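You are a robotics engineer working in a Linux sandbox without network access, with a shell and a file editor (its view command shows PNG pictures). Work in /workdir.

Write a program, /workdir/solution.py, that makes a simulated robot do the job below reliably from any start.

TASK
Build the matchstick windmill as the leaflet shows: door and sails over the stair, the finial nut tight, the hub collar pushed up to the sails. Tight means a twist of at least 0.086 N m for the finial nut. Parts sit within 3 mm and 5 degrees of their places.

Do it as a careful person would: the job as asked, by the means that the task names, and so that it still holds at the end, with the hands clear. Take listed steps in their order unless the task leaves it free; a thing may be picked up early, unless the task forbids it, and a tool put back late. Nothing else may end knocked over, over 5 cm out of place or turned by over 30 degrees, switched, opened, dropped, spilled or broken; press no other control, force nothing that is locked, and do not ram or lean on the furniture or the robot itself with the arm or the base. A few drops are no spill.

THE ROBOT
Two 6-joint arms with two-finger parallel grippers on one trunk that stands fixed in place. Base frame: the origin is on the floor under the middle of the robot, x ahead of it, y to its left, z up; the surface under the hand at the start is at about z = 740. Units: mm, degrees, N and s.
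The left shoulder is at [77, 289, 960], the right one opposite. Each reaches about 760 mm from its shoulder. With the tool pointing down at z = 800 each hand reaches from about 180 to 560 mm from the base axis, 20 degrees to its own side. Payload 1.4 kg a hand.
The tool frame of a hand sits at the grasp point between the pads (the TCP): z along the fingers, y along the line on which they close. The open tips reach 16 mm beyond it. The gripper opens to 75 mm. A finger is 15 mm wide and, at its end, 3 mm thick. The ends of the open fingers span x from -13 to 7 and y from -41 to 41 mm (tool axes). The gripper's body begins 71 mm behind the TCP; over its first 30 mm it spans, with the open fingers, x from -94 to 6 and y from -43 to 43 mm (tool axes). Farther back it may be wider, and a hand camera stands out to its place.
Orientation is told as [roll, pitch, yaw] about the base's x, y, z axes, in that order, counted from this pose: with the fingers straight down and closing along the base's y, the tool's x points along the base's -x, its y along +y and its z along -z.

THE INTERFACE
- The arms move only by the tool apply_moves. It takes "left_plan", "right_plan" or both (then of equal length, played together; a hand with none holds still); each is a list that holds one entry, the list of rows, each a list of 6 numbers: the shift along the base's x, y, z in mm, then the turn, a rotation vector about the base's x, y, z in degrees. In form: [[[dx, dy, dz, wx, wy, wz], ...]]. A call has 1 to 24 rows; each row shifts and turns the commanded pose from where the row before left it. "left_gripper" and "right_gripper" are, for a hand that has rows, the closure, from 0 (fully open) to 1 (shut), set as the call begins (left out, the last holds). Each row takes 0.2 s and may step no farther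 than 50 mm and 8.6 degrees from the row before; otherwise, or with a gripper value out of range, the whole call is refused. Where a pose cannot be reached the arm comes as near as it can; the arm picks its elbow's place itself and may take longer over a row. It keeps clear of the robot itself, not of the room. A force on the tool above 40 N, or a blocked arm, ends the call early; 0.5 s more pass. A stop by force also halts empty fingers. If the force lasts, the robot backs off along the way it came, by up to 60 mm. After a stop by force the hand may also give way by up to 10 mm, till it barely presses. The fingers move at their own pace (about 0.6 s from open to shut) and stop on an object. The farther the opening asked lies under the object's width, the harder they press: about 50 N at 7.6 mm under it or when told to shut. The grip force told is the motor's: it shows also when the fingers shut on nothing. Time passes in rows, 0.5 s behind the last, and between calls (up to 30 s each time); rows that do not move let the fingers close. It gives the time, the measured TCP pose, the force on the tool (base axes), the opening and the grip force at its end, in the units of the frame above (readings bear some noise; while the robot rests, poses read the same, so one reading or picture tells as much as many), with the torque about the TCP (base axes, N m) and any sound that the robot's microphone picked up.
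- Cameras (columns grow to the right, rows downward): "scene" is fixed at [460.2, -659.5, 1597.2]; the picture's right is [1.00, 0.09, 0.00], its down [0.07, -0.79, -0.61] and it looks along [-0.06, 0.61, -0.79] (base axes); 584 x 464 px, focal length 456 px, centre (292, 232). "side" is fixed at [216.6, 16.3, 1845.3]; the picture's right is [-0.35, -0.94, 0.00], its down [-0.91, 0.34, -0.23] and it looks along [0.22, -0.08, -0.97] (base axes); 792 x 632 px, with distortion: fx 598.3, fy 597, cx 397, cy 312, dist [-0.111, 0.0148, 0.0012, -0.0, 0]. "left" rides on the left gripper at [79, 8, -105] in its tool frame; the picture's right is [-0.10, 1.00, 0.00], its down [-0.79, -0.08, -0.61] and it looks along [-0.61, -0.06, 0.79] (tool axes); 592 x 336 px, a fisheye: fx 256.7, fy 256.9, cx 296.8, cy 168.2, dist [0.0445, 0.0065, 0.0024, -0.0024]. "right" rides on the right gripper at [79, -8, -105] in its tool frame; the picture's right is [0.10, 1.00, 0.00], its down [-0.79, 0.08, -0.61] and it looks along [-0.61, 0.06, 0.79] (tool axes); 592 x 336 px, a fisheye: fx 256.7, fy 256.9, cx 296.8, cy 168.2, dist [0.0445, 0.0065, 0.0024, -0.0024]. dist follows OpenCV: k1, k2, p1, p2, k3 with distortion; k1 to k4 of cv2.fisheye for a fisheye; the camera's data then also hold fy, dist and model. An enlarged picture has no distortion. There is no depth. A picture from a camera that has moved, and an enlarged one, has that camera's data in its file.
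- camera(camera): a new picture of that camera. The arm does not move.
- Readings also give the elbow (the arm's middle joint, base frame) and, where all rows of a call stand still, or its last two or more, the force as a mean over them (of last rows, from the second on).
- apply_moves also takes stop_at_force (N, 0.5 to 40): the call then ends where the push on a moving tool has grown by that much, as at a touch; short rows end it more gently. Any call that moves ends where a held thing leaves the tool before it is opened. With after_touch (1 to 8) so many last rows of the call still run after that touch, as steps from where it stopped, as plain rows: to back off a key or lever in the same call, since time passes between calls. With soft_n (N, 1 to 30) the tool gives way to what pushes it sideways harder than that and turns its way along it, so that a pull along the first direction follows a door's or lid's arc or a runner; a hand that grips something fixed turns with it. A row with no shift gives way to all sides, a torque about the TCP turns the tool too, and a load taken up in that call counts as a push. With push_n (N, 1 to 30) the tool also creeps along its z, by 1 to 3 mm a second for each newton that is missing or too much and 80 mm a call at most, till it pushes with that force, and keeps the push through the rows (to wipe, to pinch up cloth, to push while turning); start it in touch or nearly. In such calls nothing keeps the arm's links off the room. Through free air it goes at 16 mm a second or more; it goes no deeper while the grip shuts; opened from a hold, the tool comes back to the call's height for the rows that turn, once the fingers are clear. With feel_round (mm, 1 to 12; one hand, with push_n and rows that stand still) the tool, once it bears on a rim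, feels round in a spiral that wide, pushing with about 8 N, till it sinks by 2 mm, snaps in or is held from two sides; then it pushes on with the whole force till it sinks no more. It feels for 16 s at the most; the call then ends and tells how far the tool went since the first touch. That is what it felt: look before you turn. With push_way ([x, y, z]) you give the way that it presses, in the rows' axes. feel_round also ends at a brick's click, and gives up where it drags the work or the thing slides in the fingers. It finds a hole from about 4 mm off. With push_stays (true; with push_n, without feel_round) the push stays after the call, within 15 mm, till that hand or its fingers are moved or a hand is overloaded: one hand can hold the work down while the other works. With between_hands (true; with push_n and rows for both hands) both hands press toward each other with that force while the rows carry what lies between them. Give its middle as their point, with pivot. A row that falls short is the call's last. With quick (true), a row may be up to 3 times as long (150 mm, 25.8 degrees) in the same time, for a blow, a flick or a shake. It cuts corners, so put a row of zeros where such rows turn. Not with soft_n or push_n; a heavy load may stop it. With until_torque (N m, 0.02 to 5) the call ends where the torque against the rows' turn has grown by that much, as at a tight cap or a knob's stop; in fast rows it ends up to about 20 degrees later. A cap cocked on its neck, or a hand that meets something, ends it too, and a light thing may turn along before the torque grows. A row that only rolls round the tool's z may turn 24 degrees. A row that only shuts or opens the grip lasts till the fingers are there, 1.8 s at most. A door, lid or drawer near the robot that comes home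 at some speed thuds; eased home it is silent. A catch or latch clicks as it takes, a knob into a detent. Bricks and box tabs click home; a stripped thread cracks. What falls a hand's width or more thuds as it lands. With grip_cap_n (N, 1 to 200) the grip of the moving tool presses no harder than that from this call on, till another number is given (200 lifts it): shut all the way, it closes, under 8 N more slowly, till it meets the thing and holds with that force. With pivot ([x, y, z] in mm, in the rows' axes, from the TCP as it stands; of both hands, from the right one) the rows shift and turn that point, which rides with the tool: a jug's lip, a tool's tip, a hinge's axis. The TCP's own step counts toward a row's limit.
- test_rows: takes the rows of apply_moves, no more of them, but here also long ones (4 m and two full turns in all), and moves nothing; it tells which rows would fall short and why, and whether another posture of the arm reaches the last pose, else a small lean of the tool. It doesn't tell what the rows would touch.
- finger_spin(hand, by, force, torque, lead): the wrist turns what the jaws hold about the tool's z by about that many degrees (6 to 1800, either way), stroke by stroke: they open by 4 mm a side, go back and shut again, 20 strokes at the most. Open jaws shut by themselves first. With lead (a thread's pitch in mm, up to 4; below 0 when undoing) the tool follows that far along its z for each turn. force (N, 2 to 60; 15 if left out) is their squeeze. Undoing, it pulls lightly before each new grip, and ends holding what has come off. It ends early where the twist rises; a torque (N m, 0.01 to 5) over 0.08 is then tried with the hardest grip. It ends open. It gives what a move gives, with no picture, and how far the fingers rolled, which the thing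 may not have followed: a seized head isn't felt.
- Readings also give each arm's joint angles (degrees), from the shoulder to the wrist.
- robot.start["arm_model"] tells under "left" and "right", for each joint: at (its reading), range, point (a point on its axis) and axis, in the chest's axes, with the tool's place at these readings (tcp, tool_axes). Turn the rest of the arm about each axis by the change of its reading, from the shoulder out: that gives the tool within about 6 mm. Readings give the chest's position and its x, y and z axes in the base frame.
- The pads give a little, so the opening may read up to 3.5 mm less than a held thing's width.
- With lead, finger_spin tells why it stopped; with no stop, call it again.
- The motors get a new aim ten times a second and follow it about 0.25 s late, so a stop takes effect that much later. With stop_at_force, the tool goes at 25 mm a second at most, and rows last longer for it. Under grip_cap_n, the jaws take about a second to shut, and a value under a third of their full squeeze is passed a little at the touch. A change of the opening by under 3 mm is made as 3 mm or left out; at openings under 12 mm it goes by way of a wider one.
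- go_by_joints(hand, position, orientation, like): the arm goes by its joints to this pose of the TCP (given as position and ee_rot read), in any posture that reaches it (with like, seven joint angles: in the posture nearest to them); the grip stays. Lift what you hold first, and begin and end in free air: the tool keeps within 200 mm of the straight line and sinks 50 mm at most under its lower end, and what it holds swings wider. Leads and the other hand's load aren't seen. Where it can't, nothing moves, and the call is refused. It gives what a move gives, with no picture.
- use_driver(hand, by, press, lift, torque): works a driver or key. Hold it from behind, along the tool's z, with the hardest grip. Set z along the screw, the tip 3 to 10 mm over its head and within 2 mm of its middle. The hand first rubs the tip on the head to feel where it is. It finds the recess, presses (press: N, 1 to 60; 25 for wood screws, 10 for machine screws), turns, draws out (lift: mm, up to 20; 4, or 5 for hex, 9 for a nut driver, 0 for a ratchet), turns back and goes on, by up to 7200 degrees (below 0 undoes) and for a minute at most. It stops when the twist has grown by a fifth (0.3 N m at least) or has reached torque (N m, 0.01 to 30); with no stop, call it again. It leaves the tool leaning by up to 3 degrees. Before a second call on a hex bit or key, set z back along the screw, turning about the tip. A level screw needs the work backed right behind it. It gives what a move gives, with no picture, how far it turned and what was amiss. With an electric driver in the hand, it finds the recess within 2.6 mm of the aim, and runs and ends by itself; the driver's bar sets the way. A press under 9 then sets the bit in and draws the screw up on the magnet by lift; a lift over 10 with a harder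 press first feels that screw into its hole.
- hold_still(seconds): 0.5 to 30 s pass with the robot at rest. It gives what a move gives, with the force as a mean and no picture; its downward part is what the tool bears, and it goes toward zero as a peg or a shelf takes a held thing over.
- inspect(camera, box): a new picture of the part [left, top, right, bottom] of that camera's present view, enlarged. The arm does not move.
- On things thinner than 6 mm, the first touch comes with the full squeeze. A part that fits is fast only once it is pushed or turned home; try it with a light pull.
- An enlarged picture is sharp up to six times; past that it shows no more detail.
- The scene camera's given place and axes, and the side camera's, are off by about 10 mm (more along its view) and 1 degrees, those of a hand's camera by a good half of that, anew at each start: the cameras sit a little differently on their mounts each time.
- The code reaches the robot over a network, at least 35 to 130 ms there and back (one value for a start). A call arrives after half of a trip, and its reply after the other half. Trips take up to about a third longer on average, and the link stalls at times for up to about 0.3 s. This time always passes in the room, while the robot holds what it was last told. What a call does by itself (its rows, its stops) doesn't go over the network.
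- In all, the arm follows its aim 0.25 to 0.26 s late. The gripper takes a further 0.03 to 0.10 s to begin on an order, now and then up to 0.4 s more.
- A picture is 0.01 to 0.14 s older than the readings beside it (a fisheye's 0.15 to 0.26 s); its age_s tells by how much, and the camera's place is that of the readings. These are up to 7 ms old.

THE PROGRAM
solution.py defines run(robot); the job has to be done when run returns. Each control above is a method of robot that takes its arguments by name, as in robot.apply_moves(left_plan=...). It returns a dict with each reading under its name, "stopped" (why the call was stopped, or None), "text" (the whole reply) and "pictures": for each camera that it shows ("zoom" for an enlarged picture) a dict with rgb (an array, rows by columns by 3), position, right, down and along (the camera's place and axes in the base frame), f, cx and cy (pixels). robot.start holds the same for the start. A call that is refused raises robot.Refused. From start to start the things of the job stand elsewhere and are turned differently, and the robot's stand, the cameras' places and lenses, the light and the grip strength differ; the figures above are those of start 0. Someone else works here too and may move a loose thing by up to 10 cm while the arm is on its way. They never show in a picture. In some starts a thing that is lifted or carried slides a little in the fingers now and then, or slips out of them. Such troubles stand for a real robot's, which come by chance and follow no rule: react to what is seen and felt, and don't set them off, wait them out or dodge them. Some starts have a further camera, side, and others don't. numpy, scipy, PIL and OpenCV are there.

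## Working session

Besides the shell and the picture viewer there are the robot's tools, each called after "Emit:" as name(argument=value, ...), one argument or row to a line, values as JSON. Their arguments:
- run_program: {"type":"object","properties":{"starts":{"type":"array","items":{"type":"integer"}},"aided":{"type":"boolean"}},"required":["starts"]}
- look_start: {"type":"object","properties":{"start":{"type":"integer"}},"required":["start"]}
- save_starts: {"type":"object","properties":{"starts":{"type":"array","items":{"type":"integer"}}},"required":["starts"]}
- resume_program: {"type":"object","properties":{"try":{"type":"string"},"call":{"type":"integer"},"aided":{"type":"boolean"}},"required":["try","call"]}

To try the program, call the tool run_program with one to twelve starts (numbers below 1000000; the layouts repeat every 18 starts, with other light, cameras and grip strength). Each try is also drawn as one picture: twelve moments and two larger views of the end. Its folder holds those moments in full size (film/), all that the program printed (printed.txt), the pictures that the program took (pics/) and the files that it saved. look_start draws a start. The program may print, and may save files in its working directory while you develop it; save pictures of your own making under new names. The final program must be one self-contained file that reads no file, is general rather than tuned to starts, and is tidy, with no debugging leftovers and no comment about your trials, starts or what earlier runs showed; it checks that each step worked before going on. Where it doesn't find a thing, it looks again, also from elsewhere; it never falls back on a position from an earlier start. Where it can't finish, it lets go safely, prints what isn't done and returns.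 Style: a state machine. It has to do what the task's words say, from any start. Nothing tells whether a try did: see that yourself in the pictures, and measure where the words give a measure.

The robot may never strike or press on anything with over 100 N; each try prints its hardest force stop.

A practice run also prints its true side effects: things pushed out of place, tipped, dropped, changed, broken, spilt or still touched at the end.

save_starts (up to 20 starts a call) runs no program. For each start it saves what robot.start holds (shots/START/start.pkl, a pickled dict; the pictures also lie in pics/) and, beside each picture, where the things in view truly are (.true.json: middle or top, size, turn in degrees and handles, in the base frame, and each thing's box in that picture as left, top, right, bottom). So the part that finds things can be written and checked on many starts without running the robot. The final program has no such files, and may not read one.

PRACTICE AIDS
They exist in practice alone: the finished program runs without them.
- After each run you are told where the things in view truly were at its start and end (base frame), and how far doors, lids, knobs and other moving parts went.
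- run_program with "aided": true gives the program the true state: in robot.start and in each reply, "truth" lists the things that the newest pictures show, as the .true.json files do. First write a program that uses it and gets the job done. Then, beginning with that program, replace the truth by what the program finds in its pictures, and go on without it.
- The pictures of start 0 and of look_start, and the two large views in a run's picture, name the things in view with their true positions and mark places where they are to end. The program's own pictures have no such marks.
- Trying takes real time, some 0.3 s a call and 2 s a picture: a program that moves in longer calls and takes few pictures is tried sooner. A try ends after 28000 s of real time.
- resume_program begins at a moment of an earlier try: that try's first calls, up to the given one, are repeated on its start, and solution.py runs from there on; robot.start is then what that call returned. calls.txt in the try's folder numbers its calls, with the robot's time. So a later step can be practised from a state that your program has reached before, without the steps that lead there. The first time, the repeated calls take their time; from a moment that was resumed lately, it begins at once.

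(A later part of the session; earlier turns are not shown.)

Emit:
run_program(
  starts=[146,200,201,202,212,218,219,220,230,208,209,206],
)

```text
start 146: the program ran to its end; ended at 161 s after 86 calls; force stops 0; side effects: none; picture: runs/068_start146/film.png
truly, at the start (base frame, mm): door tier middle [506.0, 104.0, 772.0], turned 84.0 degrees; wide tier middle [346.0, 259.0, 772.0], turned -177.0 degrees; mill gallery middle [335.0, 486.0, 766.0], turned 75.0 degrees; medium tier middle [246.0, 42.0, 772.0], turned 73.0 degrees; narrow tier middle [228.0, 516.0, 768.0], turned 51.0 degrees; door stair middle [273.0, 356.0, 758.0], turned 97.0 degrees; mill head middle [210.0, -70.0, 778.0], turned 155.0 degrees; mill roof middle [464.0, -168.0, 763.0], turned -134.0 degrees; tail vane middle [443.0, -285.0, 778.0], turned -90.0 degrees; wind shaft middle [301.0, -60.0, 760.0], turned -90.0 degrees; sail arm middle [378.0, -171.0, 764.0], turned -56.0 degrees; sail arm middle [274.0, -195.0, 818.0], turned 5.0 degrees; hub collar middle [274.0, -290.0, 763.0], turned -90.0 degrees; finial nut middle [312.0, -169.0, 761.0], turned 15.0 degrees; mill ground middle [389.0, 80.0, 763.0], turned -90.0 degrees; windmill kit board middle [374.0, 80.0, 759.0], turned -90.0 degrees
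truly, at the end (base frame, mm): door tier middle [506.0, 104.0, 772.0], turned 84.0 degrees; wide tier middle [346.0, 259.0, 772.0], turned -177.0 degrees; mill gallery middle [335.0, 486.0, 766.0], turned 75.0 degrees; medium tier middle [246.0, 42.0, 772.0], turned 73.0 degrees; narrow tier middle [228.0, 516.0, 768.0], turned 51.0 degrees; door stair middle [273.0, 356.0, 758.0], turned 97.0 degrees; mill head middle [210.0, -70.0, 778.0], turned 155.0 degrees; mill roof middle [464.0, -168.0, 763.0], turned -134.0 degrees; tail vane middle [443.0, -285.0, 778.0], turned -90.0 degrees; wind shaft middle [301.0, -60.0, 760.0], turned -90.0 degrees; sail arm middle [378.0, -171.0, 764.0], turned -56.0 degrees; sail arm middle [274.0, -195.0, 818.0], turned 5.0 degrees; hub collar middle [274.0, -290.0, 763.0], turned -90.0 degrees; finial nut middle [312.0, -169.0, 761.0], turned 15.0 degrees; rubbing cork middle [219.0, -482.0, 771.0], turned -90.0 degrees; burnisher middle [289.0, -482.0, 779.0], turned -90.0 degrees
board [353.9 104.3] sightings [18, 18] unfound ['tail vane', 'blue sail']
stopped at survey None
calls 86 263s

start 200: the program ran to its end; ended at 167 s after 87 calls; force stops 0; side effects: none; picture: runs/068_start200/film.png
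truly, at the start (base frame, mm): door tier middle [506.0, 104.0, 772.0], turned 84.0 degrees; wide tier middle [346.0, 259.0, 772.0], turned -177.0 degrees; mill gallery middle [335.0, 486.0, 766.0], turned 75.0 degrees; medium tier middle [246.0, 42.0, 772.0], turned 73.0 degrees; narrow tier middle [228.0, 516.0, 768.0], turned 51.0 degrees; door stair middle [273.0, 356.0, 758.0], turned 97.0 degrees; mill head middle [210.0, -70.0, 778.0], turned 155.0 degrees; mill roof middle [464.0, -168.0, 763.0], turned -134.0 degrees; tail vane middle [443.0, -285.0, 778.0], turned -90.0 degrees; wind shaft middle [300.0, -60.0, 760.0], turned -90.0 degrees; sail arm middle [378.0, -171.0, 764.0], turned -56.0 degrees; sail arm middle [274.0, -195.0, 818.0], turned 5.0 degrees; hub collar middle [274.0, -290.0, 763.0], turned -90.0 degrees; finial nut middle [312.0, -169.0, 761.0], turned 15.0 degrees; mill ground middle [389.0, 80.0, 763.0], turned -90.0 degrees; windmill kit board middle [374.0, 80.0, 759.0], turned -90.0 degrees
truly, at the end (base frame, mm): door tier middle [506.0, 104.0, 772.0], turned 84.0 degrees; wide tier middle [346.0, 259.0, 772.0], turned -177.0 degrees; mill gallery middle [335.0, 486.0, 766.0], turned 75.0 degrees; medium tier middle [246.0, 42.0, 772.0], turned 73.0 degrees; narrow tier middle [228.0, 516.0, 768.0], turned 51.0 degrees; door stair middle [273.0, 356.0, 758.0], turned 97.0 degrees; mill head middle [210.0, -70.0, 778.0], turned 155.0 degrees; mill roof middle [464.0, -168.0, 763.0], turned -134.0 degrees; tail vane middle [443.0, -285.0, 778.0], turned -90.0 degrees; wind shaft middle [300.0, -60.0, 760.0], turned -90.0 degrees; sail arm middle [378.0, -171.0, 764.0], turned -56.0 degrees; sail arm middle [274.0, -195.0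, 818.0], turned 5.0 degrees; hub collar middle [274.0, -290.0, 763.0], turned -90.0 degrees; finial nut middle [312.0, -169.0, 761.0], turned 15.0 degrees; rubbing cork middle [219.0, -482.0, 771.0], turned -90.0 degrees; wax tin middle [219.0, -562.0, 760.0], turned -90.0 degrees
board [361.8 103.5] sightings [18, 17] unfound ['tail vane', 'blue sail']
stopped at survey None
calls 87 274s

start 201: the program ran to its end; ended at 96 s after 60 calls; force stops 0; side effects: none; picture: runs/068_start201/film.png
truly, at the start (base frame, mm): door tier middle [480.0, 299.0, 772.0], turned 127.0 degrees; wide tier middle [256.0, 157.0, 772.0], turned 103.0 degrees; mill gallery middle [472.0, 484.0, 766.0], turned 152.0 degrees; medium tier middle [203.0, 431.0, 767.0], turned 104.0 degrees; narrow tier middle [278.0, 563.0, 772.0], turned -3.0 degrees; door stair middle [377.0, 392.0, 758.0], turned -152.0 degrees; mill head middle [343.0, -298.0, 760.0], turned -98.0 degrees; mill roof middle [452.0, -254.0, 759.0], turned 63.0 degrees; tail vane middle [443.0, -185.0, 778.0], turned -90.0 degrees; wind shaft middle [300.0, 40.0, 760.0], turned -90.0 degrees; sail arm middle [565.0, -173.0, 743.0], turned -101.0 degrees; sail arm middle [274.0, -95.0, 818.0], turned -165.0 degrees; hub collar middle [274.0, -190.0, 763.0], turned -90.0 degrees; finial nut middle [520.0, 175.0, 761.0], turned 123.0 degrees; mill ground middle [389.0, 180.0, 763.0], turned -90.0 degrees; windmill kit board middle [374.0, 180.0, 759.0], turned -90.0 degrees
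truly, at the end (base frame, mm): door tier middle [480.0, 299.0, 772.0], turned 127.0 degrees; wide tier middle [256.0, 157.0, 772.0], turned 103.0 degrees; mill gallery middle [472.0, 484.0, 766.0], turned 152.0 degrees; medium tier middle [203.0, 431.0, 767.0], turned 104.0 degrees; narrow tier middle [278.0, 563.0, 772.0], turned -3.0 degrees; door stair middle [377.0, 392.0, 758.0], turned -152.0 degrees; mill head middle [343.0, -298.0, 760.0], turned -98.0 degrees; mill roof middle [452.0, -254.0, 759.0], turned 63.0 degrees; tail vane middle [443.0, -185.0, 778.0], turned -90.0 degrees; wind shaft middle [300.0, 40.0, 760.0], turned -90.0 degrees; sail arm middle [565.0, -173.0, 743.0], turned -101.0 degrees; sail arm middle [274.0, -95.0, 818.0], turned -165.0 degrees; hub collar middle [274.0, -190.0, 763.0], turned -90.0 degrees; finial nut middle [520.0, 175.0, 761.0], turned 123.0 degrees; burnisher middle [289.0, -382.0, 779.0], turned -90.0 degrees; rubbing cork middle [219.0, -382.0, 771.0], turned -90.0 degrees
board [379.2 170.9] sightings [12, 11] unfound ['tail vane', 'blue sail']
stopped at survey None
calls 60 207s

start 202: the program ran to its end; ended at 95 s after 56 calls; force stops 0; side effects: none; picture: runs/068_start202/film.png
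truly, at the start (base frame, mm): door tier middle [398.0, 253.0, 772.0], turned -82.0 degrees; wide tier middle [204.0, -27.0, 768.0], turned 61.0 degrees; mill gallery middle [457.0, 386.0, 766.0], turned 72.0 degrees; medium tier middle [225.0, 117.0, 772.0], turned -127.0 degrees; narrow tier middle [503.0, 286.0, 772.0], turned 111.0 degrees; door stair middle [268.0, 225.0, 758.0], turned -65.0 degrees; mill head middle [421.0, -105.0, 781.0], turned -101.0 degrees; mill roof middle [421.0, -183.0, 763.0], turned 111.0 degrees; tail vane middle [443.0, -335.0, 778.0], turned -90.0 degrees; wind shaft middle [301.0, -110.0, 760.0], turned -90.0 degrees; sail arm middle [297.0, -210.0, 764.0], turned 178.0 degrees; sail arm middle [274.0, -245.0, 818.0], turned 175.0 degrees; hub collar middle [274.0, -340.0, 763.0], turned -90.0 degrees; finial nut middle [514.0, -277.0, 761.0], turned 106.0 degrees; mill ground middle [389.0, 30.0, 763.0], turned -90.0 degrees; windmill kit board middle [374.0, 30.0, 759.0], turned -90.0 degrees
truly, at the end (base frame, mm): door tier middle [398.0, 253.0, 772.0], turned -82.0 degrees; wide tier middle [204.0, -27.0, 768.0], turned 61.0 degrees; mill gallery middle [457.0, 386.0, 766.0], turned 72.0 degrees; medium tier middle [225.0, 117.0, 772.0], turned -127.0 degrees; narrow tier middle [503.0, 286.0, 772.0], turned 111.0 degrees; door stair middle [268.0, 225.0, 758.0], turned -65.0 degrees; mill head middle [421.0, -105.0, 781.0], turned -101.0 degrees; mill roof middle [421.0, -183.0, 763.0], turned 111.0 degrees; tail vane middle [443.0, -335.0, 778.0], turned -90.0 degrees; wind shaft middle [301.0, -110.0, 760.0], turned -90.0 degrees; sail arm middle [297.0, -210.0, 764.0], turned 178.0 degrees; sail arm middle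 [274.0, -245.0, 818.0], turned 175.0 degrees; hub collar middle [274.0, -340.0, 763.0], turned -90.0 degrees; finial nut middle [514.0, -277.0, 761.0], turned 106.0 degrees; rubbing cork middle [219.0, -532.0, 771.0], turned -90.0 degrees; burnisher middle [289.0, -532.0, 779.0], turned -90.0 degrees
board [358.6  51.6] sightings [12, 12] unfound ['tail vane', 'blue sail']
stopped at survey None
calls 56 202s

start 212: the program ran to its end; ended at 97 s after 60 calls; force stops 0; side effects: none; picture: runs/068_start212/film.png
truly, at the start (base frame, mm): door tier middle [487.0, 297.0, 772.0], turned 38.0 degrees; wide tier middle [315.0, 620.0, 768.0], turned 30.0 degrees; mill gallery middle [435.0, 492.0, 766.0], turned 45.0 degrees; medium tier middle [254.0, 295.0, 772.0], turned 148.0 degrees; narrow tier middle [322.0, 449.0, 772.0], turned 103.0 degrees; door stair middle [334.0, 283.0, 758.0], turned 55.0 degrees; mill head middle [391.0, -124.0, 781.0], turned 171.0 degrees; mill roof middle [533.0, -105.0, 760.0], turned 150.0 degrees; tail vane middle [443.0, -185.0, 778.0], turned -90.0 degrees; wind shaft middle [300.0, 40.0, 760.0], turned -90.0 degrees; sail arm middle [217.0, -138.0, 752.0], turned -87.0 degrees; sail arm middle [274.0, -95.0, 818.0], turned -176.0 degrees; hub collar middle [274.0, -190.0, 763.0], turned -90.0 degrees; finial nut middle [495.0, 185.0, 761.0], turned 15.0 degrees; mill ground middle [389.0, 180.0, 763.0], turned -90.0 degrees; windmill kit board middle [374.0, 180.0, 759.0], turned -90.0 degrees
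truly, at the end (base frame, mm): door tier middle [487.0, 297.0, 772.0], turned 38.0 degrees; wide tier middle [315.0, 620.0, 768.0], turned 30.0 degrees; mill gallery middle [435.0, 492.0, 766.0], turned 45.0 degrees; medium tier middle [254.0, 295.0, 772.0], turned 148.0 degrees; narrow tier middle [322.0, 449.0, 772.0], turned 103.0 degrees; door stair middle [334.0, 283.0, 758.0], turned 55.0 degrees; mill head middle [391.0, -124.0, 781.0], turned 171.0 degrees; mill roof middle [533.0, -105.0, 760.0], turned 150.0 degrees; tail vane middle [443.0, -185.0, 778.0], turned -90.0 degrees; wind shaft middle [300.0, 40.0, 760.0], turned -90.0 degrees; sail arm middle [217.0, -138.0, 752.0], turned -87.0 degrees; sail arm middle [274.0, -95.0, 818.0], turned -176.0 degrees; hub collar middle [274.0, -190.0, 763.0], turned -90.0 degrees; finial nut middle [495.0, 185.0, 761.0], turned 15.0 degrees; rubbing cork middle [219.0, -382.0, 771.0], turned -90.0 degrees; burnisher middle [289.0, -382.0, 779.0], turned -90.0 degrees
board [387.1 171.4] sightings [12, 12] unfound ['tail vane', 'blue sail']
stopped at survey None
calls 60 225s

start 218: the program ran to its end; ended at 156 s after 82 calls; force stops 0; side effects: none; picture: runs/068_start218/film.png
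truly, at the start (base frame, mm): door tier middle [506.0, 104.0, 772.0], turned 84.0 degrees; wide tier middle [346.0, 259.0, 772.0], turned -177.0 degrees; mill gallery middle [335.0, 486.0, 766.0], turned 75.0 degrees; medium tier middle [246.0, 42.0, 772.0], turned 73.0 degrees; narrow tier middle [228.0, 516.0, 768.0], turned 51.0 degrees; door stair middle [273.0, 356.0, 758.0], turned 97.0 degrees; mill head middle [210.0, -70.0, 778.0], turned 155.0 degrees; mill roof middle [464.0, -168.0, 763.0], turned -134.0 degrees; tail vane middle [443.0, -285.0, 778.0], turned -90.0 degrees; wind shaft middle [300.0, -60.0, 760.0], turned -90.0 degrees; sail arm middle [378.0, -171.0, 764.0], turned -56.0 degrees; sail arm middle [274.0, -195.0, 818.0], turned 5.0 degrees; hub collar middle [274.0, -290.0, 763.0], turned -90.0 degrees; finial nut middle [312.0, -169.0, 761.0], turned 15.0 degrees; mill ground middle [389.0, 80.0, 763.0], turned -90.0 degrees; windmill kit board middle [374.0, 80.0, 759.0], turned -90.0 degrees
truly, at the end (base frame, mm): door tier middle [506.0, 104.0, 772.0], turned 84.0 degrees; wide tier middle [346.0, 259.0, 772.0], turned -177.0 degrees; mill gallery middle [335.0, 486.0, 766.0], turned 75.0 degrees; medium tier middle [246.0, 42.0, 772.0], turned 73.0 degrees; narrow tier middle [228.0, 516.0, 768.0], turned 51.0 degrees; door stair middle [273.0, 356.0, 758.0], turned 97.0 degrees; mill head middle [210.0, -70.0, 778.0], turned 155.0 degrees; mill roof middle [464.0, -168.0, 763.0], turned -134.0 degrees; tail vane middle [443.0, -285.0, 778.0], turned -90.0 degrees; wind shaft middle [300.0, -60.0, 760.0], turned -90.0 degrees; sail arm middle [378.0, -171.0, 764.0], turned -56.0 degrees; sail arm middle [274.0, -195.0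, 818.0], turned 5.0 degrees; hub collar middle [274.0, -290.0, 763.0], turned -90.0 degrees; finial nut middle [312.0, -169.0, 761.0], turned 15.0 degrees; rubbing cork middle [219.0, -482.0, 771.0], turned -90.0 degrees; burnisher middle [289.0, -482.0, 779.0], turned -90.0 degrees
board [367.9  96.8] sightings [18, 18] unfound ['tail vane', 'blue sail']
stopped at survey None
calls 82 261s

start 219: the program ran to its end; ended at 94 s after 60 calls; force stops 0; side effects: none; picture: runs/068_start219/film.png
truly, at the start (base frame, mm): door tier middle [480.0, 299.0, 772.0], turned 127.0 degrees; wide tier middle [256.0, 157.0, 772.0], turned 103.0 degrees; mill gallery middle [472.0, 484.0, 766.0], turned 152.0 degrees; medium tier middle [203.0, 431.0, 767.0], turned 104.0 degrees; narrow tier middle [278.0, 563.0, 772.0], turned -3.0 degrees; door stair middle [377.0, 392.0, 758.0], turned -152.0 degrees; mill head middle [343.0, -298.0, 760.0], turned -98.0 degrees; mill roof middle [452.0, -254.0, 759.0], turned 63.0 degrees; tail vane middle [443.0, -185.0, 778.0], turned -90.0 degrees; wind shaft middle [300.0, 40.0, 760.0], turned -90.0 degrees; sail arm middle [565.0, -173.0, 743.0], turned -101.0 degrees; sail arm middle [274.0, -95.0, 818.0], turned -165.0 degrees; hub collar middle [274.0, -190.0, 763.0], turned -90.0 degrees; finial nut middle [520.0, 175.0, 761.0], turned 123.0 degrees; mill ground middle [389.0, 180.0, 763.0], turned -90.0 degrees; windmill kit board middle [374.0, 180.0, 759.0], turned -90.0 degrees
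truly, at the end (base frame, mm): door tier middle [480.0, 299.0, 772.0], turned 127.0 degrees; wide tier middle [256.0, 157.0, 772.0], turned 103.0 degrees; mill gallery middle [472.0, 484.0, 766.0], turned 152.0 degrees; medium tier middle [203.0, 431.0, 767.0], turned 104.0 degrees; narrow tier middle [278.0, 563.0, 772.0], turned -3.0 degrees; door stair middle [377.0, 392.0, 758.0], turned -152.0 degrees; mill head middle [343.0, -298.0, 760.0], turned -98.0 degrees; mill roof middle [452.0, -254.0, 759.0], turned 63.0 degrees; tail vane middle [443.0, -185.0, 778.0], turned -90.0 degrees; wind shaft middle [300.0, 40.0, 760.0], turned -90.0 degrees; sail arm middle [565.0, -173.0, 743.0], turned -101.0 degrees; sail arm middle [274.0, -95.0, 818.0], turned -165.0 degrees; hub collar middle [274.0, -190.0, 763.0], turned -90.0 degrees; finial nut middle [520.0, 175.0, 761.0], turned 123.0 degrees; burnisher middle [289.0, -382.0, 779.0], turned -90.0 degrees; rubbing cork middle [219.0, -382.0, 771.0], turned -90.0 degrees
board [368.6 174.4] sightings [12, 12] unfound ['tail vane', 'blue sail']
stopped at survey None
calls 60 191s

start 220: the program ran to its end; ended at 79 s after 48 calls; force stops 0; side effects: none; picture: runs/068_start220/film.png
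truly, at the start (base frame, mm): door tier middle [398.0, 253.0, 772.0], turned -82.0 degrees; wide tier middle [204.0, -27.0, 768.0], turned 61.0 degrees; mill gallery middle [457.0, 386.0, 766.0], turned 72.0 degrees; medium tier middle [225.0, 117.0, 772.0], turned -127.0 degrees; narrow tier middle [503.0, 286.0, 772.0], turned 111.0 degrees; door stair middle [268.0, 225.0, 758.0], turned -65.0 degrees; mill head middle [421.0, -105.0, 781.0], turned -101.0 degrees; mill roof middle [421.0, -183.0, 763.0], turned 111.0 degrees; tail vane middle [443.0, -335.0, 778.0], turned -90.0 degrees; wind shaft middle [301.0, -110.0, 760.0], turned -90.0 degrees; sail arm middle [297.0, -210.0, 764.0], turned 178.0 degrees; sail arm middle [274.0, -245.0, 818.0], turned 175.0 degrees; hub collar middle [274.0, -340.0, 763.0], turned -90.0 degrees; finial nut middle [514.0, -277.0, 761.0], turned 106.0 degrees; mill ground middle [389.0, 30.0, 763.0], turned -90.0 degrees; windmill kit board middle [374.0, 30.0, 759.0], turned -90.0 degrees
truly, at the end (base frame, mm): door tier middle [398.0, 253.0, 772.0], turned -82.0 degrees; wide tier middle [204.0, -27.0, 768.0], turned 61.0 degrees; mill gallery middle [457.0, 386.0, 766.0], turned 72.0 degrees; medium tier middle [225.0, 117.0, 772.0], turned -127.0 degrees; narrow tier middle [503.0, 286.0, 772.0], turned 111.0 degrees; door stair middle [268.0, 225.0, 758.0], turned -65.0 degrees; mill head middle [421.0, -105.0, 781.0], turned -101.0 degrees; mill roof middle [421.0, -183.0, 763.0], turned 111.0 degrees; tail vane middle [443.0, -335.0, 778.0], turned -90.0 degrees; wind shaft middle [301.0, -110.0, 760.0], turned -90.0 degrees; sail arm middle [297.0, -210.0, 764.0], turned 178.0 degrees; sail arm middle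 [274.0, -245.0, 818.0], turned 175.0 degrees; hub collar middle [274.0, -340.0, 763.0], turned -90.0 degrees; finial nut middle [514.0, -277.0, 761.0], turned 106.0 degrees; rubbing cork middle [219.0, -532.0, 771.0], turned -90.0 degrees; burnisher middle [289.0, -532.0, 779.0], turned -90.0 degrees
board [357.   48.9] sightings [8, 12] unfound ['tail vane', 'blue sail']
stopped at survey None
calls 48 205s

start 230: the program ran to its end; ended at 99 s after 58 calls; force stops 0; side effects: none; picture: runs/068_start230/film.png
truly, at the start (base frame, mm): door tier middle [487.0, 297.0, 772.0], turned 38.0 degrees; wide tier middle [315.0, 620.0, 768.0], turned 30.0 degrees; mill gallery middle [435.0, 492.0, 766.0], turned 45.0 degrees; medium tier middle [254.0, 295.0, 772.0], turned 148.0 degrees; narrow tier middle [322.0, 449.0, 772.0], turned 103.0 degrees; door stair middle [334.0, 283.0, 758.0], turned 55.0 degrees; mill head middle [391.0, -124.0, 781.0], turned 171.0 degrees; mill roof middle [533.0, -105.0, 760.0], turned 150.0 degrees; tail vane middle [443.0, -185.0, 778.0], turned -90.0 degrees; wind shaft middle [300.0, 40.0, 760.0], turned -90.0 degrees; sail arm middle [217.0, -138.0, 752.0], turned -87.0 degrees; sail arm middle [274.0, -95.0, 818.0], turned -176.0 degrees; hub collar middle [274.0, -190.0, 763.0], turned -90.0 degrees; finial nut middle [495.0, 185.0, 761.0], turned 15.0 degrees; mill ground middle [389.0, 180.0, 763.0], turned -90.0 degrees; windmill kit board middle [374.0, 180.0, 759.0], turned -90.0 degrees
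truly, at the end (base frame, mm): door tier middle [487.0, 297.0, 772.0], turned 38.0 degrees; wide tier middle [315.0, 620.0, 768.0], turned 30.0 degrees; mill gallery middle [435.0, 492.0, 766.0], turned 45.0 degrees; medium tier middle [254.0, 295.0, 772.0], turned 148.0 degrees; narrow tier middle [322.0, 449.0, 772.0], turned 103.0 degrees; door stair middle [334.0, 283.0, 758.0], turned 55.0 degrees; mill head middle [391.0, -124.0, 781.0], turned 171.0 degrees; mill roof middle [533.0, -105.0, 760.0], turned 150.0 degrees; tail vane middle [443.0, -185.0, 778.0], turned -90.0 degrees; wind shaft middle [300.0, 40.0, 760.0], turned -90.0 degrees; sail arm middle [217.0, -138.0, 752.0], turned -87.0 degrees; sail arm middle [274.0, -95.0, 818.0], turned -176.0 degrees; hub collar middle [274.0, -190.0, 763.0], turned -90.0 degrees; finial nut middle [495.0, 185.0, 761.0], turned 15.0 degrees; rubbing cork middle [219.0, -382.0, 771.0], turned -90.0 degrees; burnisher middle [289.0, -382.0, 779.0], turned -90.0 degrees
board [385.  172.5] sightings [12, 12] unfound ['tail vane', 'blue sail']
stopped at survey None
calls 58 180s

start 208: the program ran to its end; ended at 93 s after 53 calls; force stops 0; side effects: none; picture: runs/068_start208/film.png
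truly, at the start (base frame, mm): door tier middle [453.0, 319.0, 772.0], turned -107.0 degrees; wide tier middle [573.0, 540.0, 772.0], turned -151.0 degrees; mill gallery middle [604.0, 445.0, 766.0], turned -90.0 degrees; medium tier middle [353.0, 209.0, 767.0], turned 79.0 degrees; narrow tier middle [518.0, 429.0, 772.0], turned -63.0 degrees; door stair middle [363.0, 483.0, 754.0], turned 100.0 degrees; mill head middle [684.0, -163.0, 779.0], turned 111.0 degrees; mill roof middle [486.0, -251.0, 760.0], turned 162.0 degrees; tail vane middle [593.0, -185.0, 778.0], turned -90.0 degrees; wind shaft middle [450.0, 40.0, 760.0], turned -90.0 degrees; sail arm middle [609.0, -43.0, 764.0], turned 108.0 degrees; sail arm middle [424.0, -95.0, 818.0], turned -167.0 degrees; hub collar middle [424.0, -190.0, 763.0], turned -90.0 degrees; finial nut middle [399.0, 115.0, 761.0], turned -33.0 degrees; rubbing cork middle [369.0, -382.0, 771.0], turned -90.0 degrees; windmill kit board middle [524.0, 180.0, 759.0], turned -90.0 degrees
truly, at the end (base frame, mm): door tier middle [453.0, 319.0, 772.0], turned -107.0 degrees; wide tier middle [573.0, 540.0, 772.0], turned -151.0 degrees; mill gallery middle [604.0, 445.0, 766.0], turned -90.0 degrees; medium tier middle [353.0, 209.0, 767.0], turned 79.0 degrees; narrow tier middle [518.0, 429.0, 772.0], turned -63.0 degrees; door stair middle [363.0, 483.0, 754.0], turned 100.0 degrees; mill head middle [684.0, -163.0, 779.0], turned 111.0 degrees; mill roof middle [486.0, -251.0, 760.0], turned 162.0 degrees; tail vane middle [593.0, -185.0, 778.0], turned -90.0 degrees; wind shaft middle [450.0, 40.0, 760.0], turned -90.0 degrees; sail arm middle [609.0, -43.0, 764.0], turned 108.0 degrees; sail arm middle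 [424.0, -95.0, 818.0], turned -167.0 degrees; hub collar middle [424.0, -190.0, 763.0], turned -90.0 degrees; finial nut middle [399.0, 115.0, 761.0], turned -33.0 degrees; rubbing cork middle [369.0, -382.0, 771.0], turned -90.0 degrees; burnisher middle [439.0, -382.0, 779.0], turned -90.0 degrees
board [519.6 184.7] sightings [12, 11] unfound ['tail vane', 'blue sail']
stopped at survey None
calls 53 202s

start 209: the program ran to its end; ended at 91 s after 52 calls; force stops 0; side effects: none; picture: runs/068_start209/film.png
truly, at the start (base frame, mm): door tier middle [497.0, 390.0, 772.0], turned -151.0 degrees; wide tier middle [355.0, 206.0, 772.0], turned -162.0 degrees; mill gallery middle [315.0, 429.0, 765.0], turned 24.0 degrees; medium tier middle [430.0, 591.0, 772.0], turned 26.0 degrees; narrow tier middle [597.0, 499.0, 772.0], turned -130.0 degrees; door stair middle [363.0, 294.0, 758.0], turned 45.0 degrees; mill head middle [489.0, 113.0, 781.0], turned -35.0 degrees; mill roof middle [319.0, -198.0, 759.0], turned 39.0 degrees; tail vane middle [543.0, -135.0, 778.0], turned -90.0 degrees; wind shaft middle [400.0, 90.0, 760.0], turned -90.0 degrees; sail arm middle [529.0, -35.0, 764.0], turned 24.0 degrees; sail arm middle [374.0, -45.0, 818.0], turned -10.0 degrees; hub collar middle [374.0, -140.0, 763.0], turned -90.0 degrees; finial nut middle [675.0, -82.0, 748.0], turned 175.0 degrees; rubbing cork middle [319.0, -332.0, 771.0], turned -90.0 degrees; burnisher middle [389.0, -332.0, 779.0], turned -90.0 degrees
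truly, at the end (base frame, mm): door tier middle [497.0, 390.0, 772.0], turned -151.0 degrees; wide tier middle [355.0, 206.0, 772.0], turned -162.0 degrees; mill gallery middle [315.0, 429.0, 765.0], turned 24.0 degrees; medium tier middle [430.0, 591.0, 772.0], turned 26.0 degrees; narrow tier middle [597.0, 499.0, 772.0], turned -130.0 degrees; door stair middle [363.0, 294.0, 758.0], turned 45.0 degrees; mill head middle [489.0, 113.0, 781.0], turned -35.0 degrees; mill roof middle [319.0, -198.0, 759.0], turned 39.0 degrees; tail vane middle [543.0, -135.0, 778.0], turned -90.0 degrees; wind shaft middle [400.0, 90.0, 760.0], turned -90.0 degrees; sail arm middle [529.0, -35.0, 764.0], turned 24.0 degrees; sail arm middle [374.0, -45.0, 818.0], turned -10.0 degrees; hub collar middle [374.0, -140.0, 763.0], turned -90.0 degrees; finial nut middle [675.0, -82.0, 748.0], turned 175.0 degrees; rubbing cork middle [319.0, -332.0, 771.0], turned -90.0 degrees; burnisher middle [389.0, -332.0, 779.0], turned -90.0 degrees
board [488.9 208.1] sightings [12, 10] unfound ['tail vane', 'blue sail']
stopped at survey None
calls 52 224s

start 206: the program ran to its end; ended at 95 s after 55 calls; force stops 0; side effects: none; picture: runs/068_start206/film.png
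truly, at the start (base frame, mm): door tier middle [338.0, 213.0, 772.0], turned 113.0 degrees; wide tier middle [442.0, 317.0, 772.0], turned -56.0 degrees; mill gallery middle [448.0, 430.0, 766.0], turned 123.0 degrees; medium tier middle [351.0, 120.0, 772.0], turned 105.0 degrees; narrow tier middle [521.0, 237.0, 772.0], turned 30.0 degrees; door stair middle [357.0, 335.0, 758.0], turned 143.0 degrees; mill head middle [621.0, -282.0, 781.0], turned 69.0 degrees; mill roof middle [510.0, -335.0, 763.0], turned 17.0 degrees; tail vane middle [543.0, -285.0, 778.0], turned -90.0 degrees; wind shaft middle [400.0, -60.0, 760.0], turned -90.0 degrees; sail arm middle [337.0, -5.0, 764.0], turned 104.0 degrees; sail arm middle [374.0, -195.0, 818.0], turned 17.0 degrees; hub collar middle [374.0, -290.0, 763.0], turned -90.0 degrees; finial nut middle [401.0, -329.0, 761.0], turned 139.0 degrees; windmill kit board middle [474.0, 80.0, 759.0], turned -90.0 degrees; mill ground middle [489.0, 80.0, 763.0], turned -90.0 degrees
truly, at the end (base frame, mm): door tier middle [338.0, 213.0, 772.0], turned 113.0 degrees; wide tier middle [442.0, 317.0, 772.0], turned -56.0 degrees; mill gallery middle [448.0, 430.0, 766.0], turned 123.0 degrees; medium tier middle [351.0, 120.0, 772.0], turned 105.0 degrees; narrow tier middle [521.0, 237.0, 772.0], turned 30.0 degrees; door stair middle [357.0, 335.0, 758.0], turned 143.0 degrees; mill head middle [621.0, -282.0, 781.0], turned 69.0 degrees; mill roof middle [510.0, -335.0, 763.0], turned 17.0 degrees; tail vane middle [543.0, -285.0, 778.0], turned -90.0 degrees; wind shaft middle [400.0, -60.0, 760.0], turned -90.0 degrees; sail arm middle [337.0, -5.0, 764.0], turned 104.0 degrees; sail arm middle [374.0, -195.0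, 818.0], turned 17.0 degrees; hub collar middle [374.0, -290.0, 763.0], turned -90.0 degrees; finial nut middle [401.0, -329.0, 761.0], turned 139.0 degrees; rubbing cork middle [319.0, -482.0, 771.0], turned -90.0 degrees; burnisher middle [389.0, -482.0, 779.0], turned -90.0 degrees
board [455.2  83. ] sightings [12, 12] unfound ['tail vane', 'blue sail']
stopped at survey None
calls 55 205s
```

```bash
cd /workdir && export OMP_NUM_THREADS=1 OPENBLAS_NUM_THREADS=1 && grep -c '!!' runs/068_*/log.txt | tr '\n' ' '; python3 dev/m.py 3 520 runs/066_start143/pics/1110_zoom.png runs/066_start143/pics/1111_zoom.png runs/066_start143/pics/1115_zoom.png runs/066_start143/pics/1116_zoom.png runs/066_start143/pics/1117_zoom.png runs/066_start143/pics/1105_zoom.png; grep -n "def is_seated" -A16 src/i_parts.py; grep -n "def miss" -A12 src/i_parts.py; grep -n "def nudge" -A45 src/l_work.py; grep -n "PUSH_GAP" src/*.py | head -3
```

```text
runs/068_start146/log.txt:0 runs/068_start200/log.txt:0 runs/068_start201/log.txt:0 runs/068_start202/log.txt:0 runs/068_start206/log.txt:0 runs/068_start208/log.txt:0 runs/068_start209/log.txt:0 runs/068_start212/log.txt:0 runs/068_start218/log.txt:0 runs/068_start219/log.txt:0 runs/068_start220/log.txt:0 runs/068_start230/log.txt:0 209:    def is_seated(self):
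210-        return self.is_caught() and self.miss(self.pose)[0] < self.leeway
211-
212-    def is_at_seat(self, at):
213-        """Whether a pose lies on the last stretch of the way to the seat."""
214-        short, aside = self.miss(inv(self.skew()) @ at) if self.guide.built else (np.inf, np.inf)
215-        return -6 < short < self.depth + 6 and aside < 8
216-
217-    def lift(self, at):
218-        """The motion that takes the part from a pose into free air: off its seat, or else straight up."""
219-        if self.is_at_seat(at):
220-            return self.goal(self.depth + HOVER) @ inv(self.goal(self.miss(at)[0]))
221-        return shift(LIFT * Z)
222-
223-
224-def make_parts(ground):
225-    """The parts in the leaflet's order."""
181:    def miss(self, at):
182-        """How far a pose falls short of the seat, and how far its mouth lies beside the way there."""
183-        off = (apply(at, self.mouth) - apply(self.goal(), self.mouth)) @ self.parent.pose[:3, :3]
184-        return -off @ self.way, norm(np.cross(off, self.way))
185-
186-    def skew(self):
187-        """The motion by which the guide is off its seat on the parent."""
188-        return np.eye(4) if self.guide is self.parent else self.guide.pose @ inv(self.guide.goal())
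189-
190-    def entered(self, at):
191-        """How far the mouth has got beyond the gate."""
192-        return self.gate - self.miss(inv(self.skew()) @ at)[0]
193-
361:    def nudge(self, part, move):
362-        """Pushes a level part home with the finger tips. As it is not held, it finds its own way."""
363-        hand, tool = move.hand, move.grasp.tool
364-        self.reach_in(hand, part.pose @ tool)
365-        for beyond in (2, 2.5, 3, 4, 4):
366-            touch = part.pose @ shift(PUSH_GAP * part.way) @ tool
367-            way = gap(touch, self.steering(part, part.rise) @ part.goal(-PUSH_GAP - beyond) @ tool)
368-            hand.glide(touch, 2)
369-            hand.glide(moved(touch, way * min(1, 10 / norm(way[:3]))), 2)
370-            hand.glide(shift(-(PUSH_GAP + 3) * part.way) @ hand.tool, 1.5)
371-            part.pose = part.goal(max(part.miss(part.pose)[0] - 10, 0))
372-            short = self.check_seat(part, hand)
373-            if short is None or short < SEATED:
374-                break
375-            hand.glide(part.pose @ tool, 3)
376-        hand.back_off(BACK_OFF)
377-
378-    def check_seat(self, part, hand):
379-        """Finds from both cameras how far a part that is not held falls short of its seat; None if it is not there."""
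380-        expected = np.clip(0 if part.pose is None else part.miss(part.pose)[0], 0, part.depth)
381-        views, part.built = self.views_of_joint(hand, part, part.goal(expected)), False
382-        fits = self.fit_joint(part, part.goal(expected), views, 3)
383-        if self.share_of_mill(part, fits) > 0.42 and fits[part].share < 0.7:
384-            self.take_over(part, fits)
385-            tries = [fit_shape(part.shape, part.goal(short), spread(1.5, 3), views, self.scene.standing([part]), 3)
386-                     for short in np.arange(0, part.depth + 2, 4)]
387-            best = max(tries, key=lambda fit: fit.share)
388-            if best.share > fits[part].share + 0.05:
389-                fits = self.fit_joint(part, best.pose, views, 2)
390-        if min(fits[part].share, self.share_of_mill(part, fits)) < 0.42 or fits[part].count < 15:
391-            part.forget()
392-            return None
393-        self.scene.adopt([hand, self.scene.other(hand)], views)
394-        self.take_over(part, fits)
395-        note('seat', part, *part.miss(part.pose))  #dev
396-        return part.miss(part.pose)[0]
397-
398-    def face_seat(self, part):
399-        """Puts both cameras where they see a part's seat from different sides."""
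400-        scene, points = self.scene, apply(part.goal(), part.skin.samples[:16])
401-        first, second = scene.random.permutation(scene.hands)
402-        scene.park(second)
403-        scene.face(first, points, [part], (230, 290, 360), scene.random.uniform(30, 70) * DEG)
404-        scene.watch(second, points, [part])
src/i_parts.py:15:PUSH_GAP = 4.0          # how far the finger tips wait before a part that they are going to push
src/i_parts.py:164:        face, tip = shift((self.shape.low[0] - PUSH_GAP) * X), shift(-FINGER[0][1], 0, -FINGER[0][0])
src/l_work.py:366:            touch = part.pose @ shift(PUSH_GAP * part.way) @ tool
```

View /workdir/tmp/a.png

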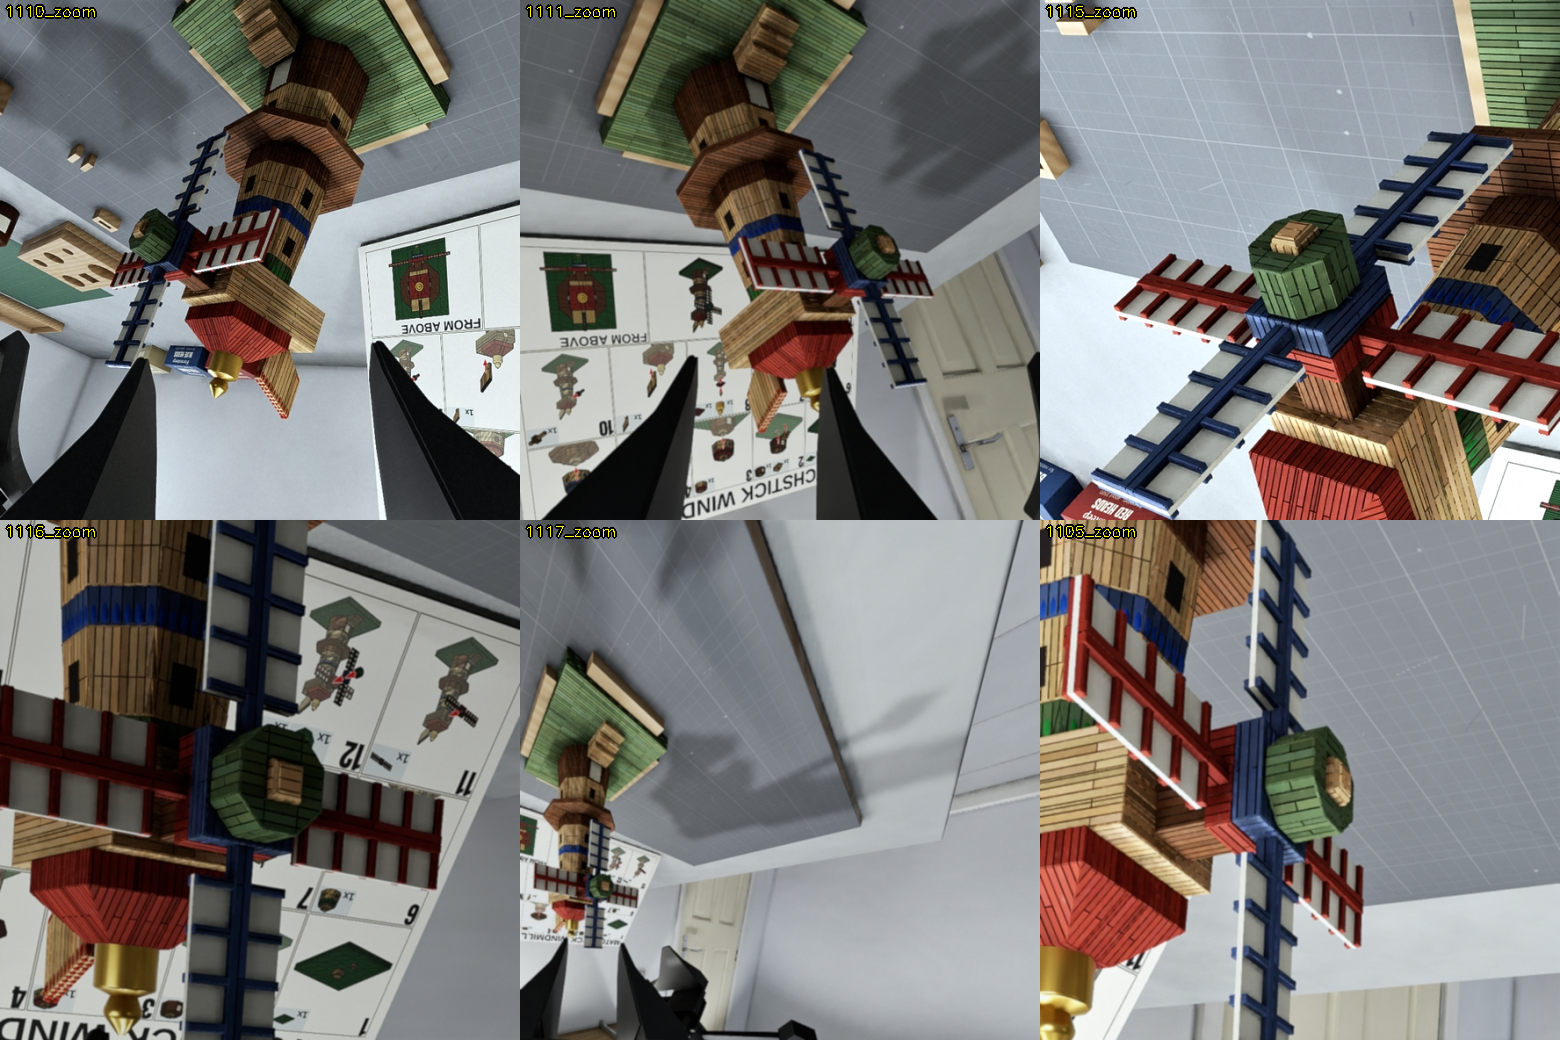

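```bash
cd /workdir && grep -n "leeway\|SEATED" src/*.py | cut -c1-170; sed -n 223,262p src/i_parts.py; grep -n "def slide_on" -A42 src/l_work.py; echo; for r in runs/05[5-9]_* runs/06[0-5]_*; do [ -f $r/log.txt ] && awk -v r=$r '/== (let_go|nudge|inspect|locate|accept) hub collar/{st=$3} /== let_go hub collar/{f=1} f&&/ seat /{s=s" "st":"$3} END{if(s)print r,s}' $r/log.txt; done
```

```text
src/i_parts.py:72:    its seat by leeway mm, which is more where a later step takes it home. A level part slides best
src/i_parts.py:83:        self.guide, self.catch, self.leeway, self.rise = parent, 4.5 if self.level else 2, 1.8, 0.0
src/i_parts.py:210:        return self.is_caught() and self.miss(self.pose)[0] < self.leeway
src/i_parts.py:284:    nut.twist, nut.catch, nut.leeway = -70 * DEG, 1.5, 8
src/i_parts.py:285:    shaft.leeway, red.leeway, blue.leeway, collar.leeway = 2.5, 2.5, 2.5, 1.3
src/l_work.py:9:SEATED = 0.9            # how far a part may fall short of its seat
src/l_work.py:325:        while short > SEATED + 0.6 * stalls and stalls < 3:
src/l_work.py:337:        while short - part.halt > SEATED + 0.6 * stalls and stalls < (2 if part.is_caught() else 4):
src/l_work.py:373:            if short is None or short < SEATED:

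def make_parts(ground):
    """The parts in the leaflet's order."""
    once, square, eighths = turns_about(Z, 1), turns_about(Z, 4), turns_about(Z, 8)[:4]

    def by_peg(z, cost):
        return Grip(16, (-8, 8), (z, z + 10), (0, z + 5), z_room=(z, 200), turns=square[:2], cost=cost)

    def by_wall(width):
        half = 0.207 * width
        return Grip(width - 2, (-half, half), (0, 30), (0, 18), (-half - 4, half + 4), (0, 200), eighths, (8,))

    def tier(name, width, band, parent, height):
        return Part(name, tier_solids(width, band), square, [by_wall(width), by_peg(30, 3)],
                    parent, shift(0, 0, height), 11)

    def sail(name, colour, seat, depth):
        blades = [end @ pose(turn(Z, 90 * DEG)) for end in turns_about(X, 2)]
        grips = [Grip(5, (21.3, 65.9), (-11.8, 11.8), (y, 0), (18, 200), (-11.8, 11.8), blades, (4, 13), cost)
                 for y, cost in ((35, 0), (52, 1))]
        grips.append(Grip(23.5, (-3.5, 3.5), (-11.7, 11.7), (0, 0), (-3.5, 3.5), turns=[pose(turn(X, 90 * DEG))],
                          margins=(1.5, -0.6), cost=3))
        grips.append(Grip(23.5, (-3.5, 3.5), (2, 11.7), (0, 7), (-3.5, 3.5), turns=turns_about(X, 2),
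                          margins=(-0.6,), cost=8, the_way=((-3, 3), (-2.75, 2.75)), spares=(6,)))
        part = Part(name, sail_solids(colour), [a @ b for a in turns_about(X, 2) for b in turns_about(Z, 2)],
                    grips, head, shaft.seat @ seat, depth, X)
        part.lookalikes += [shift(0, -10.6, 0), shift(0, 10.6, 0)]
        return part

    stair = Part("stair", stair_solids(), once, [Grip(24, (-4, 16), (0, 13), (7, 7), z_room=(0, 200), margins=(4, 2))],
                 ground, shift(-38, 0, 12), 7)
    door = Part("door tier", door_tier_solids(), once, [by_wall(60), by_peg(30, 3)], ground, shift(TOWER_ON_GROUND), 11)
    wide = tier("wide tier", 55, RED, door, 30)
    by_boss = Grip(49, (-10, 10), (5, 18), (0, 12), z_room=(5, 200), turns=eighths)
    gallery = Part("gallery", gallery_solids(), square, [by_boss, by_peg(18, 2)], wide, shift(0, 0, 30), 11)
    medium = tier("medium tier", 49, BLUE, gallery, 18)
    narrow = tier("narrow tier", 44, GREEN, medium, 30)
    by_sides = Grip(40, (-30, 45), (0, 26), (2, 15), z_room=(0, 200), margins=(6,))
    by_top = Grip(15, (-7.5, 7.5), (26, 34), (0, 30), z_room=(26, 200), turns=square[1:2], margins=(1.5,), cost=5)
    by_height = Grip(26, (12, 45), (-20, 20), (22, 0), z_room=(-20, 20), turns=[pose(turn(X, 90 * DEG), (0, 0, 13))],
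333:    def slide_on(self, hand):
334-        """Slides the held part along, step by step, as far as it goes easily; tells whether it would stay on."""
335-        part, stalls, given = hand.load.part, 0, 0
336-        short = part.miss(part.pose)[0]
337-        while short - part.halt > SEATED + 0.6 * stalls and stalls < (2 if part.is_caught() else 4):
338-            entered = part.entered(part.pose)
339-            if stalls and entered < 0.3:
340-                return False
341-            steering = self.steering(part, part.rise + (0, -1.2, 1, 0)[stalls])
342-            if given > 3.5:
343-                hand.glide(steering @ self.hold_at(hand, short - 1), 2)
344-            skew, onward = (part.skew(), part.gate - entered) if entered < 3 else (np.eye(4), short)
345-            aim = self.hold_at(hand, max(onward - np.clip(entered + 4, 5.5, 9), part.halt - 0.5 - stalls))
346-            hand.glide(steering @ skew @ aim, 3)
347-            try:
348-                given = self.measure(hand, strained=True)
349-            except Unseen:
350-                part.pose = hand.tool @ hand.load.pose
351-                return entered > 2 and part.is_caught()
352-            before, short = short, part.miss(part.pose)[0]
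353-            note('push', short, given, hand.force)  #dev
354-            stalls += before - short < 1.5
355-        if given > 3.5 and part.is_caught():
356-            hand.glide(self.steering(part, part.rise) @ self.hold_at(hand, short - 1.5), 2)
357-            with contextlib.suppress(Unseen):
358-                self.measure(hand, strained=True)
359-        return part.is_caught()
360-
361-    def nudge(self, part, move):
362-        """Pushes a level part home with the finger tips. As it is not held, it finds its own way."""
363-        hand, tool = move.hand, move.grasp.tool
364-        self.reach_in(hand, part.pose @ tool)
365-        for beyond in (2, 2.5, 3, 4, 4):
366-            touch = part.pose @ shift(PUSH_GAP * part.way) @ tool
367-            way = gap(touch, self.steering(part, part.rise) @ part.goal(-PUSH_GAP - beyond) @ tool)
368-            hand.glide(touch, 2)
369-            hand.glide(moved(touch, way * min(1, 10 / norm(way[:3]))), 2)
370-            hand.glide(shift(-(PUSH_GAP + 3) * part.way) @ hand.tool, 1.5)
371-            part.pose = part.goal(max(part.miss(part.pose)[0] - 10, 0))
372-            short = self.check_seat(part, hand)
373-            if short is None or short < SEATED:
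374-                break
375-            hand.glide(part.pose @ tool, 3)

runs/055_start67  let_go:2.5 nudge:2.3 nudge:0.6 inspect:-0.0
runs/055_start68  let_go:4.4 nudge:4.0 nudge:0.5 inspect:0.2
runs/055_start70  let_go:3.1 nudge:2.9 nudge:0.7 inspect:0.3
runs/055_start71  let_go:5.1 nudge:4.8 nudge:0.7 inspect:0.3
runs/055_start79  let_go:8.6 nudge:8.5 nudge:0.9 inspect:0.1
runs/055_start81  let_go:3.1 nudge:3.1 nudge:1.0 nudge:0.8 inspect:-0.0
runs/055_start82  let_go:4.5 nudge:4.5 nudge:0.6 inspect:0.1
runs/056_start75  let_go:4.4 nudge:4.3 nudge:1.0 nudge:0.9 inspect:-0.4
runs/058_start75  let_go:5.7 nudge:5.6 nudge:0.8 inspect:-0.1
runs/059_start75  let_go:3.8 nudge:3.9 nudge:0.9 nudge:0.8
runs/060_start75  let_go:4.5 nudge:4.2 nudge:0.6
runs/061_start100  let_go:2.8 nudge:2.7 nudge:0.3 inspect:0.3
runs/061_start111  let_go:4.1 nudge:3.9 nudge:0.4 inspect:-0.3
runs/061_start85  let_go:3.7 nudge:3.8 nudge:0.9 nudge:0.8 inspect:0.1
runs/061_start86  let_go:4.7 nudge:4.5 nudge:0.3 inspect:0.0
runs/061_start89  let_go:3.0 nudge:3.2 nudge:0.8 inspect:0.5
runs/061_start96  let_go:3.7 nudge:3.6 nudge:0.4 inspect:0.2
runs/061_start97  let_go:2.7 nudge:2.4 nudge:0.6 inspect:0.2
runs/061_start99  let_go:3.5 nudge:3.7 nudge:0.7 inspect:-0.1
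runs/065_start137  let_go:5.7 nudge:6.1 nudge:0.5 inspect:-0.4
runs/065_start155  let_go:2.3 nudge:2.1 nudge:0.8 inspect:0.1
runs/065_start173  let_go:5.2 nudge:5.4 nudge:0.5 inspect:0.3
```

```bash
cd /workdir && tail -60 runs/066_start143/calls.txt | awk '{printf "%s:%s ", $1, substr($4,1,3)}'; echo; ls runs/066_start143/pics | grep png | sort -n | tail -24 | tr '\n' ' '
```

```text
995:app 996:app 997:ins 998:ins 999:app 1000:app 1001:app 1002:ins 1003:ins 1004:app 1005:app 1006:ins 1007:ins 1008:app 1009:app 1010:app 1011:app 1012:app 1013:ins 1014:ins 1015:app 1016:app 1017:app 1018:app 1019:ins 1020:ins 1021:app 1022:app 1023:app 1024:ins 1025:ins 1026:ins 1027:go_ 1028:go_ 1029:app 1030:app 1031:app 1032:app 1033:ins 1034:ins 1035:app 1036:app 1037:app 1038:ins 1039:ins 1040:ins 1041:app 1042:app 1043:app 1044:app 1045:ins 1046:ins 1047:app 1048:app 1049:app 1050:ins 1051:ins 1052:ins 1053:app 1054:app 
1054_zoom.png 1060_zoom.png 1061_zoom.png 1066_zoom.png 1067_zoom.png 1070_zoom.png 1071_zoom.png 1077_zoom.png 1078_zoom.png 1083_zoom.png 1084_zoom.png 1088_zoom.png 1089_zoom.png 1090_zoom.png 1097_zoom.png 1098_zoom.png 1103_zoom.png 1104_zoom.png 1105_zoom.png 1110_zoom.png 1111_zoom.png 1115_zoom.png 1116_zoom.png 1117_zoom.png 
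```

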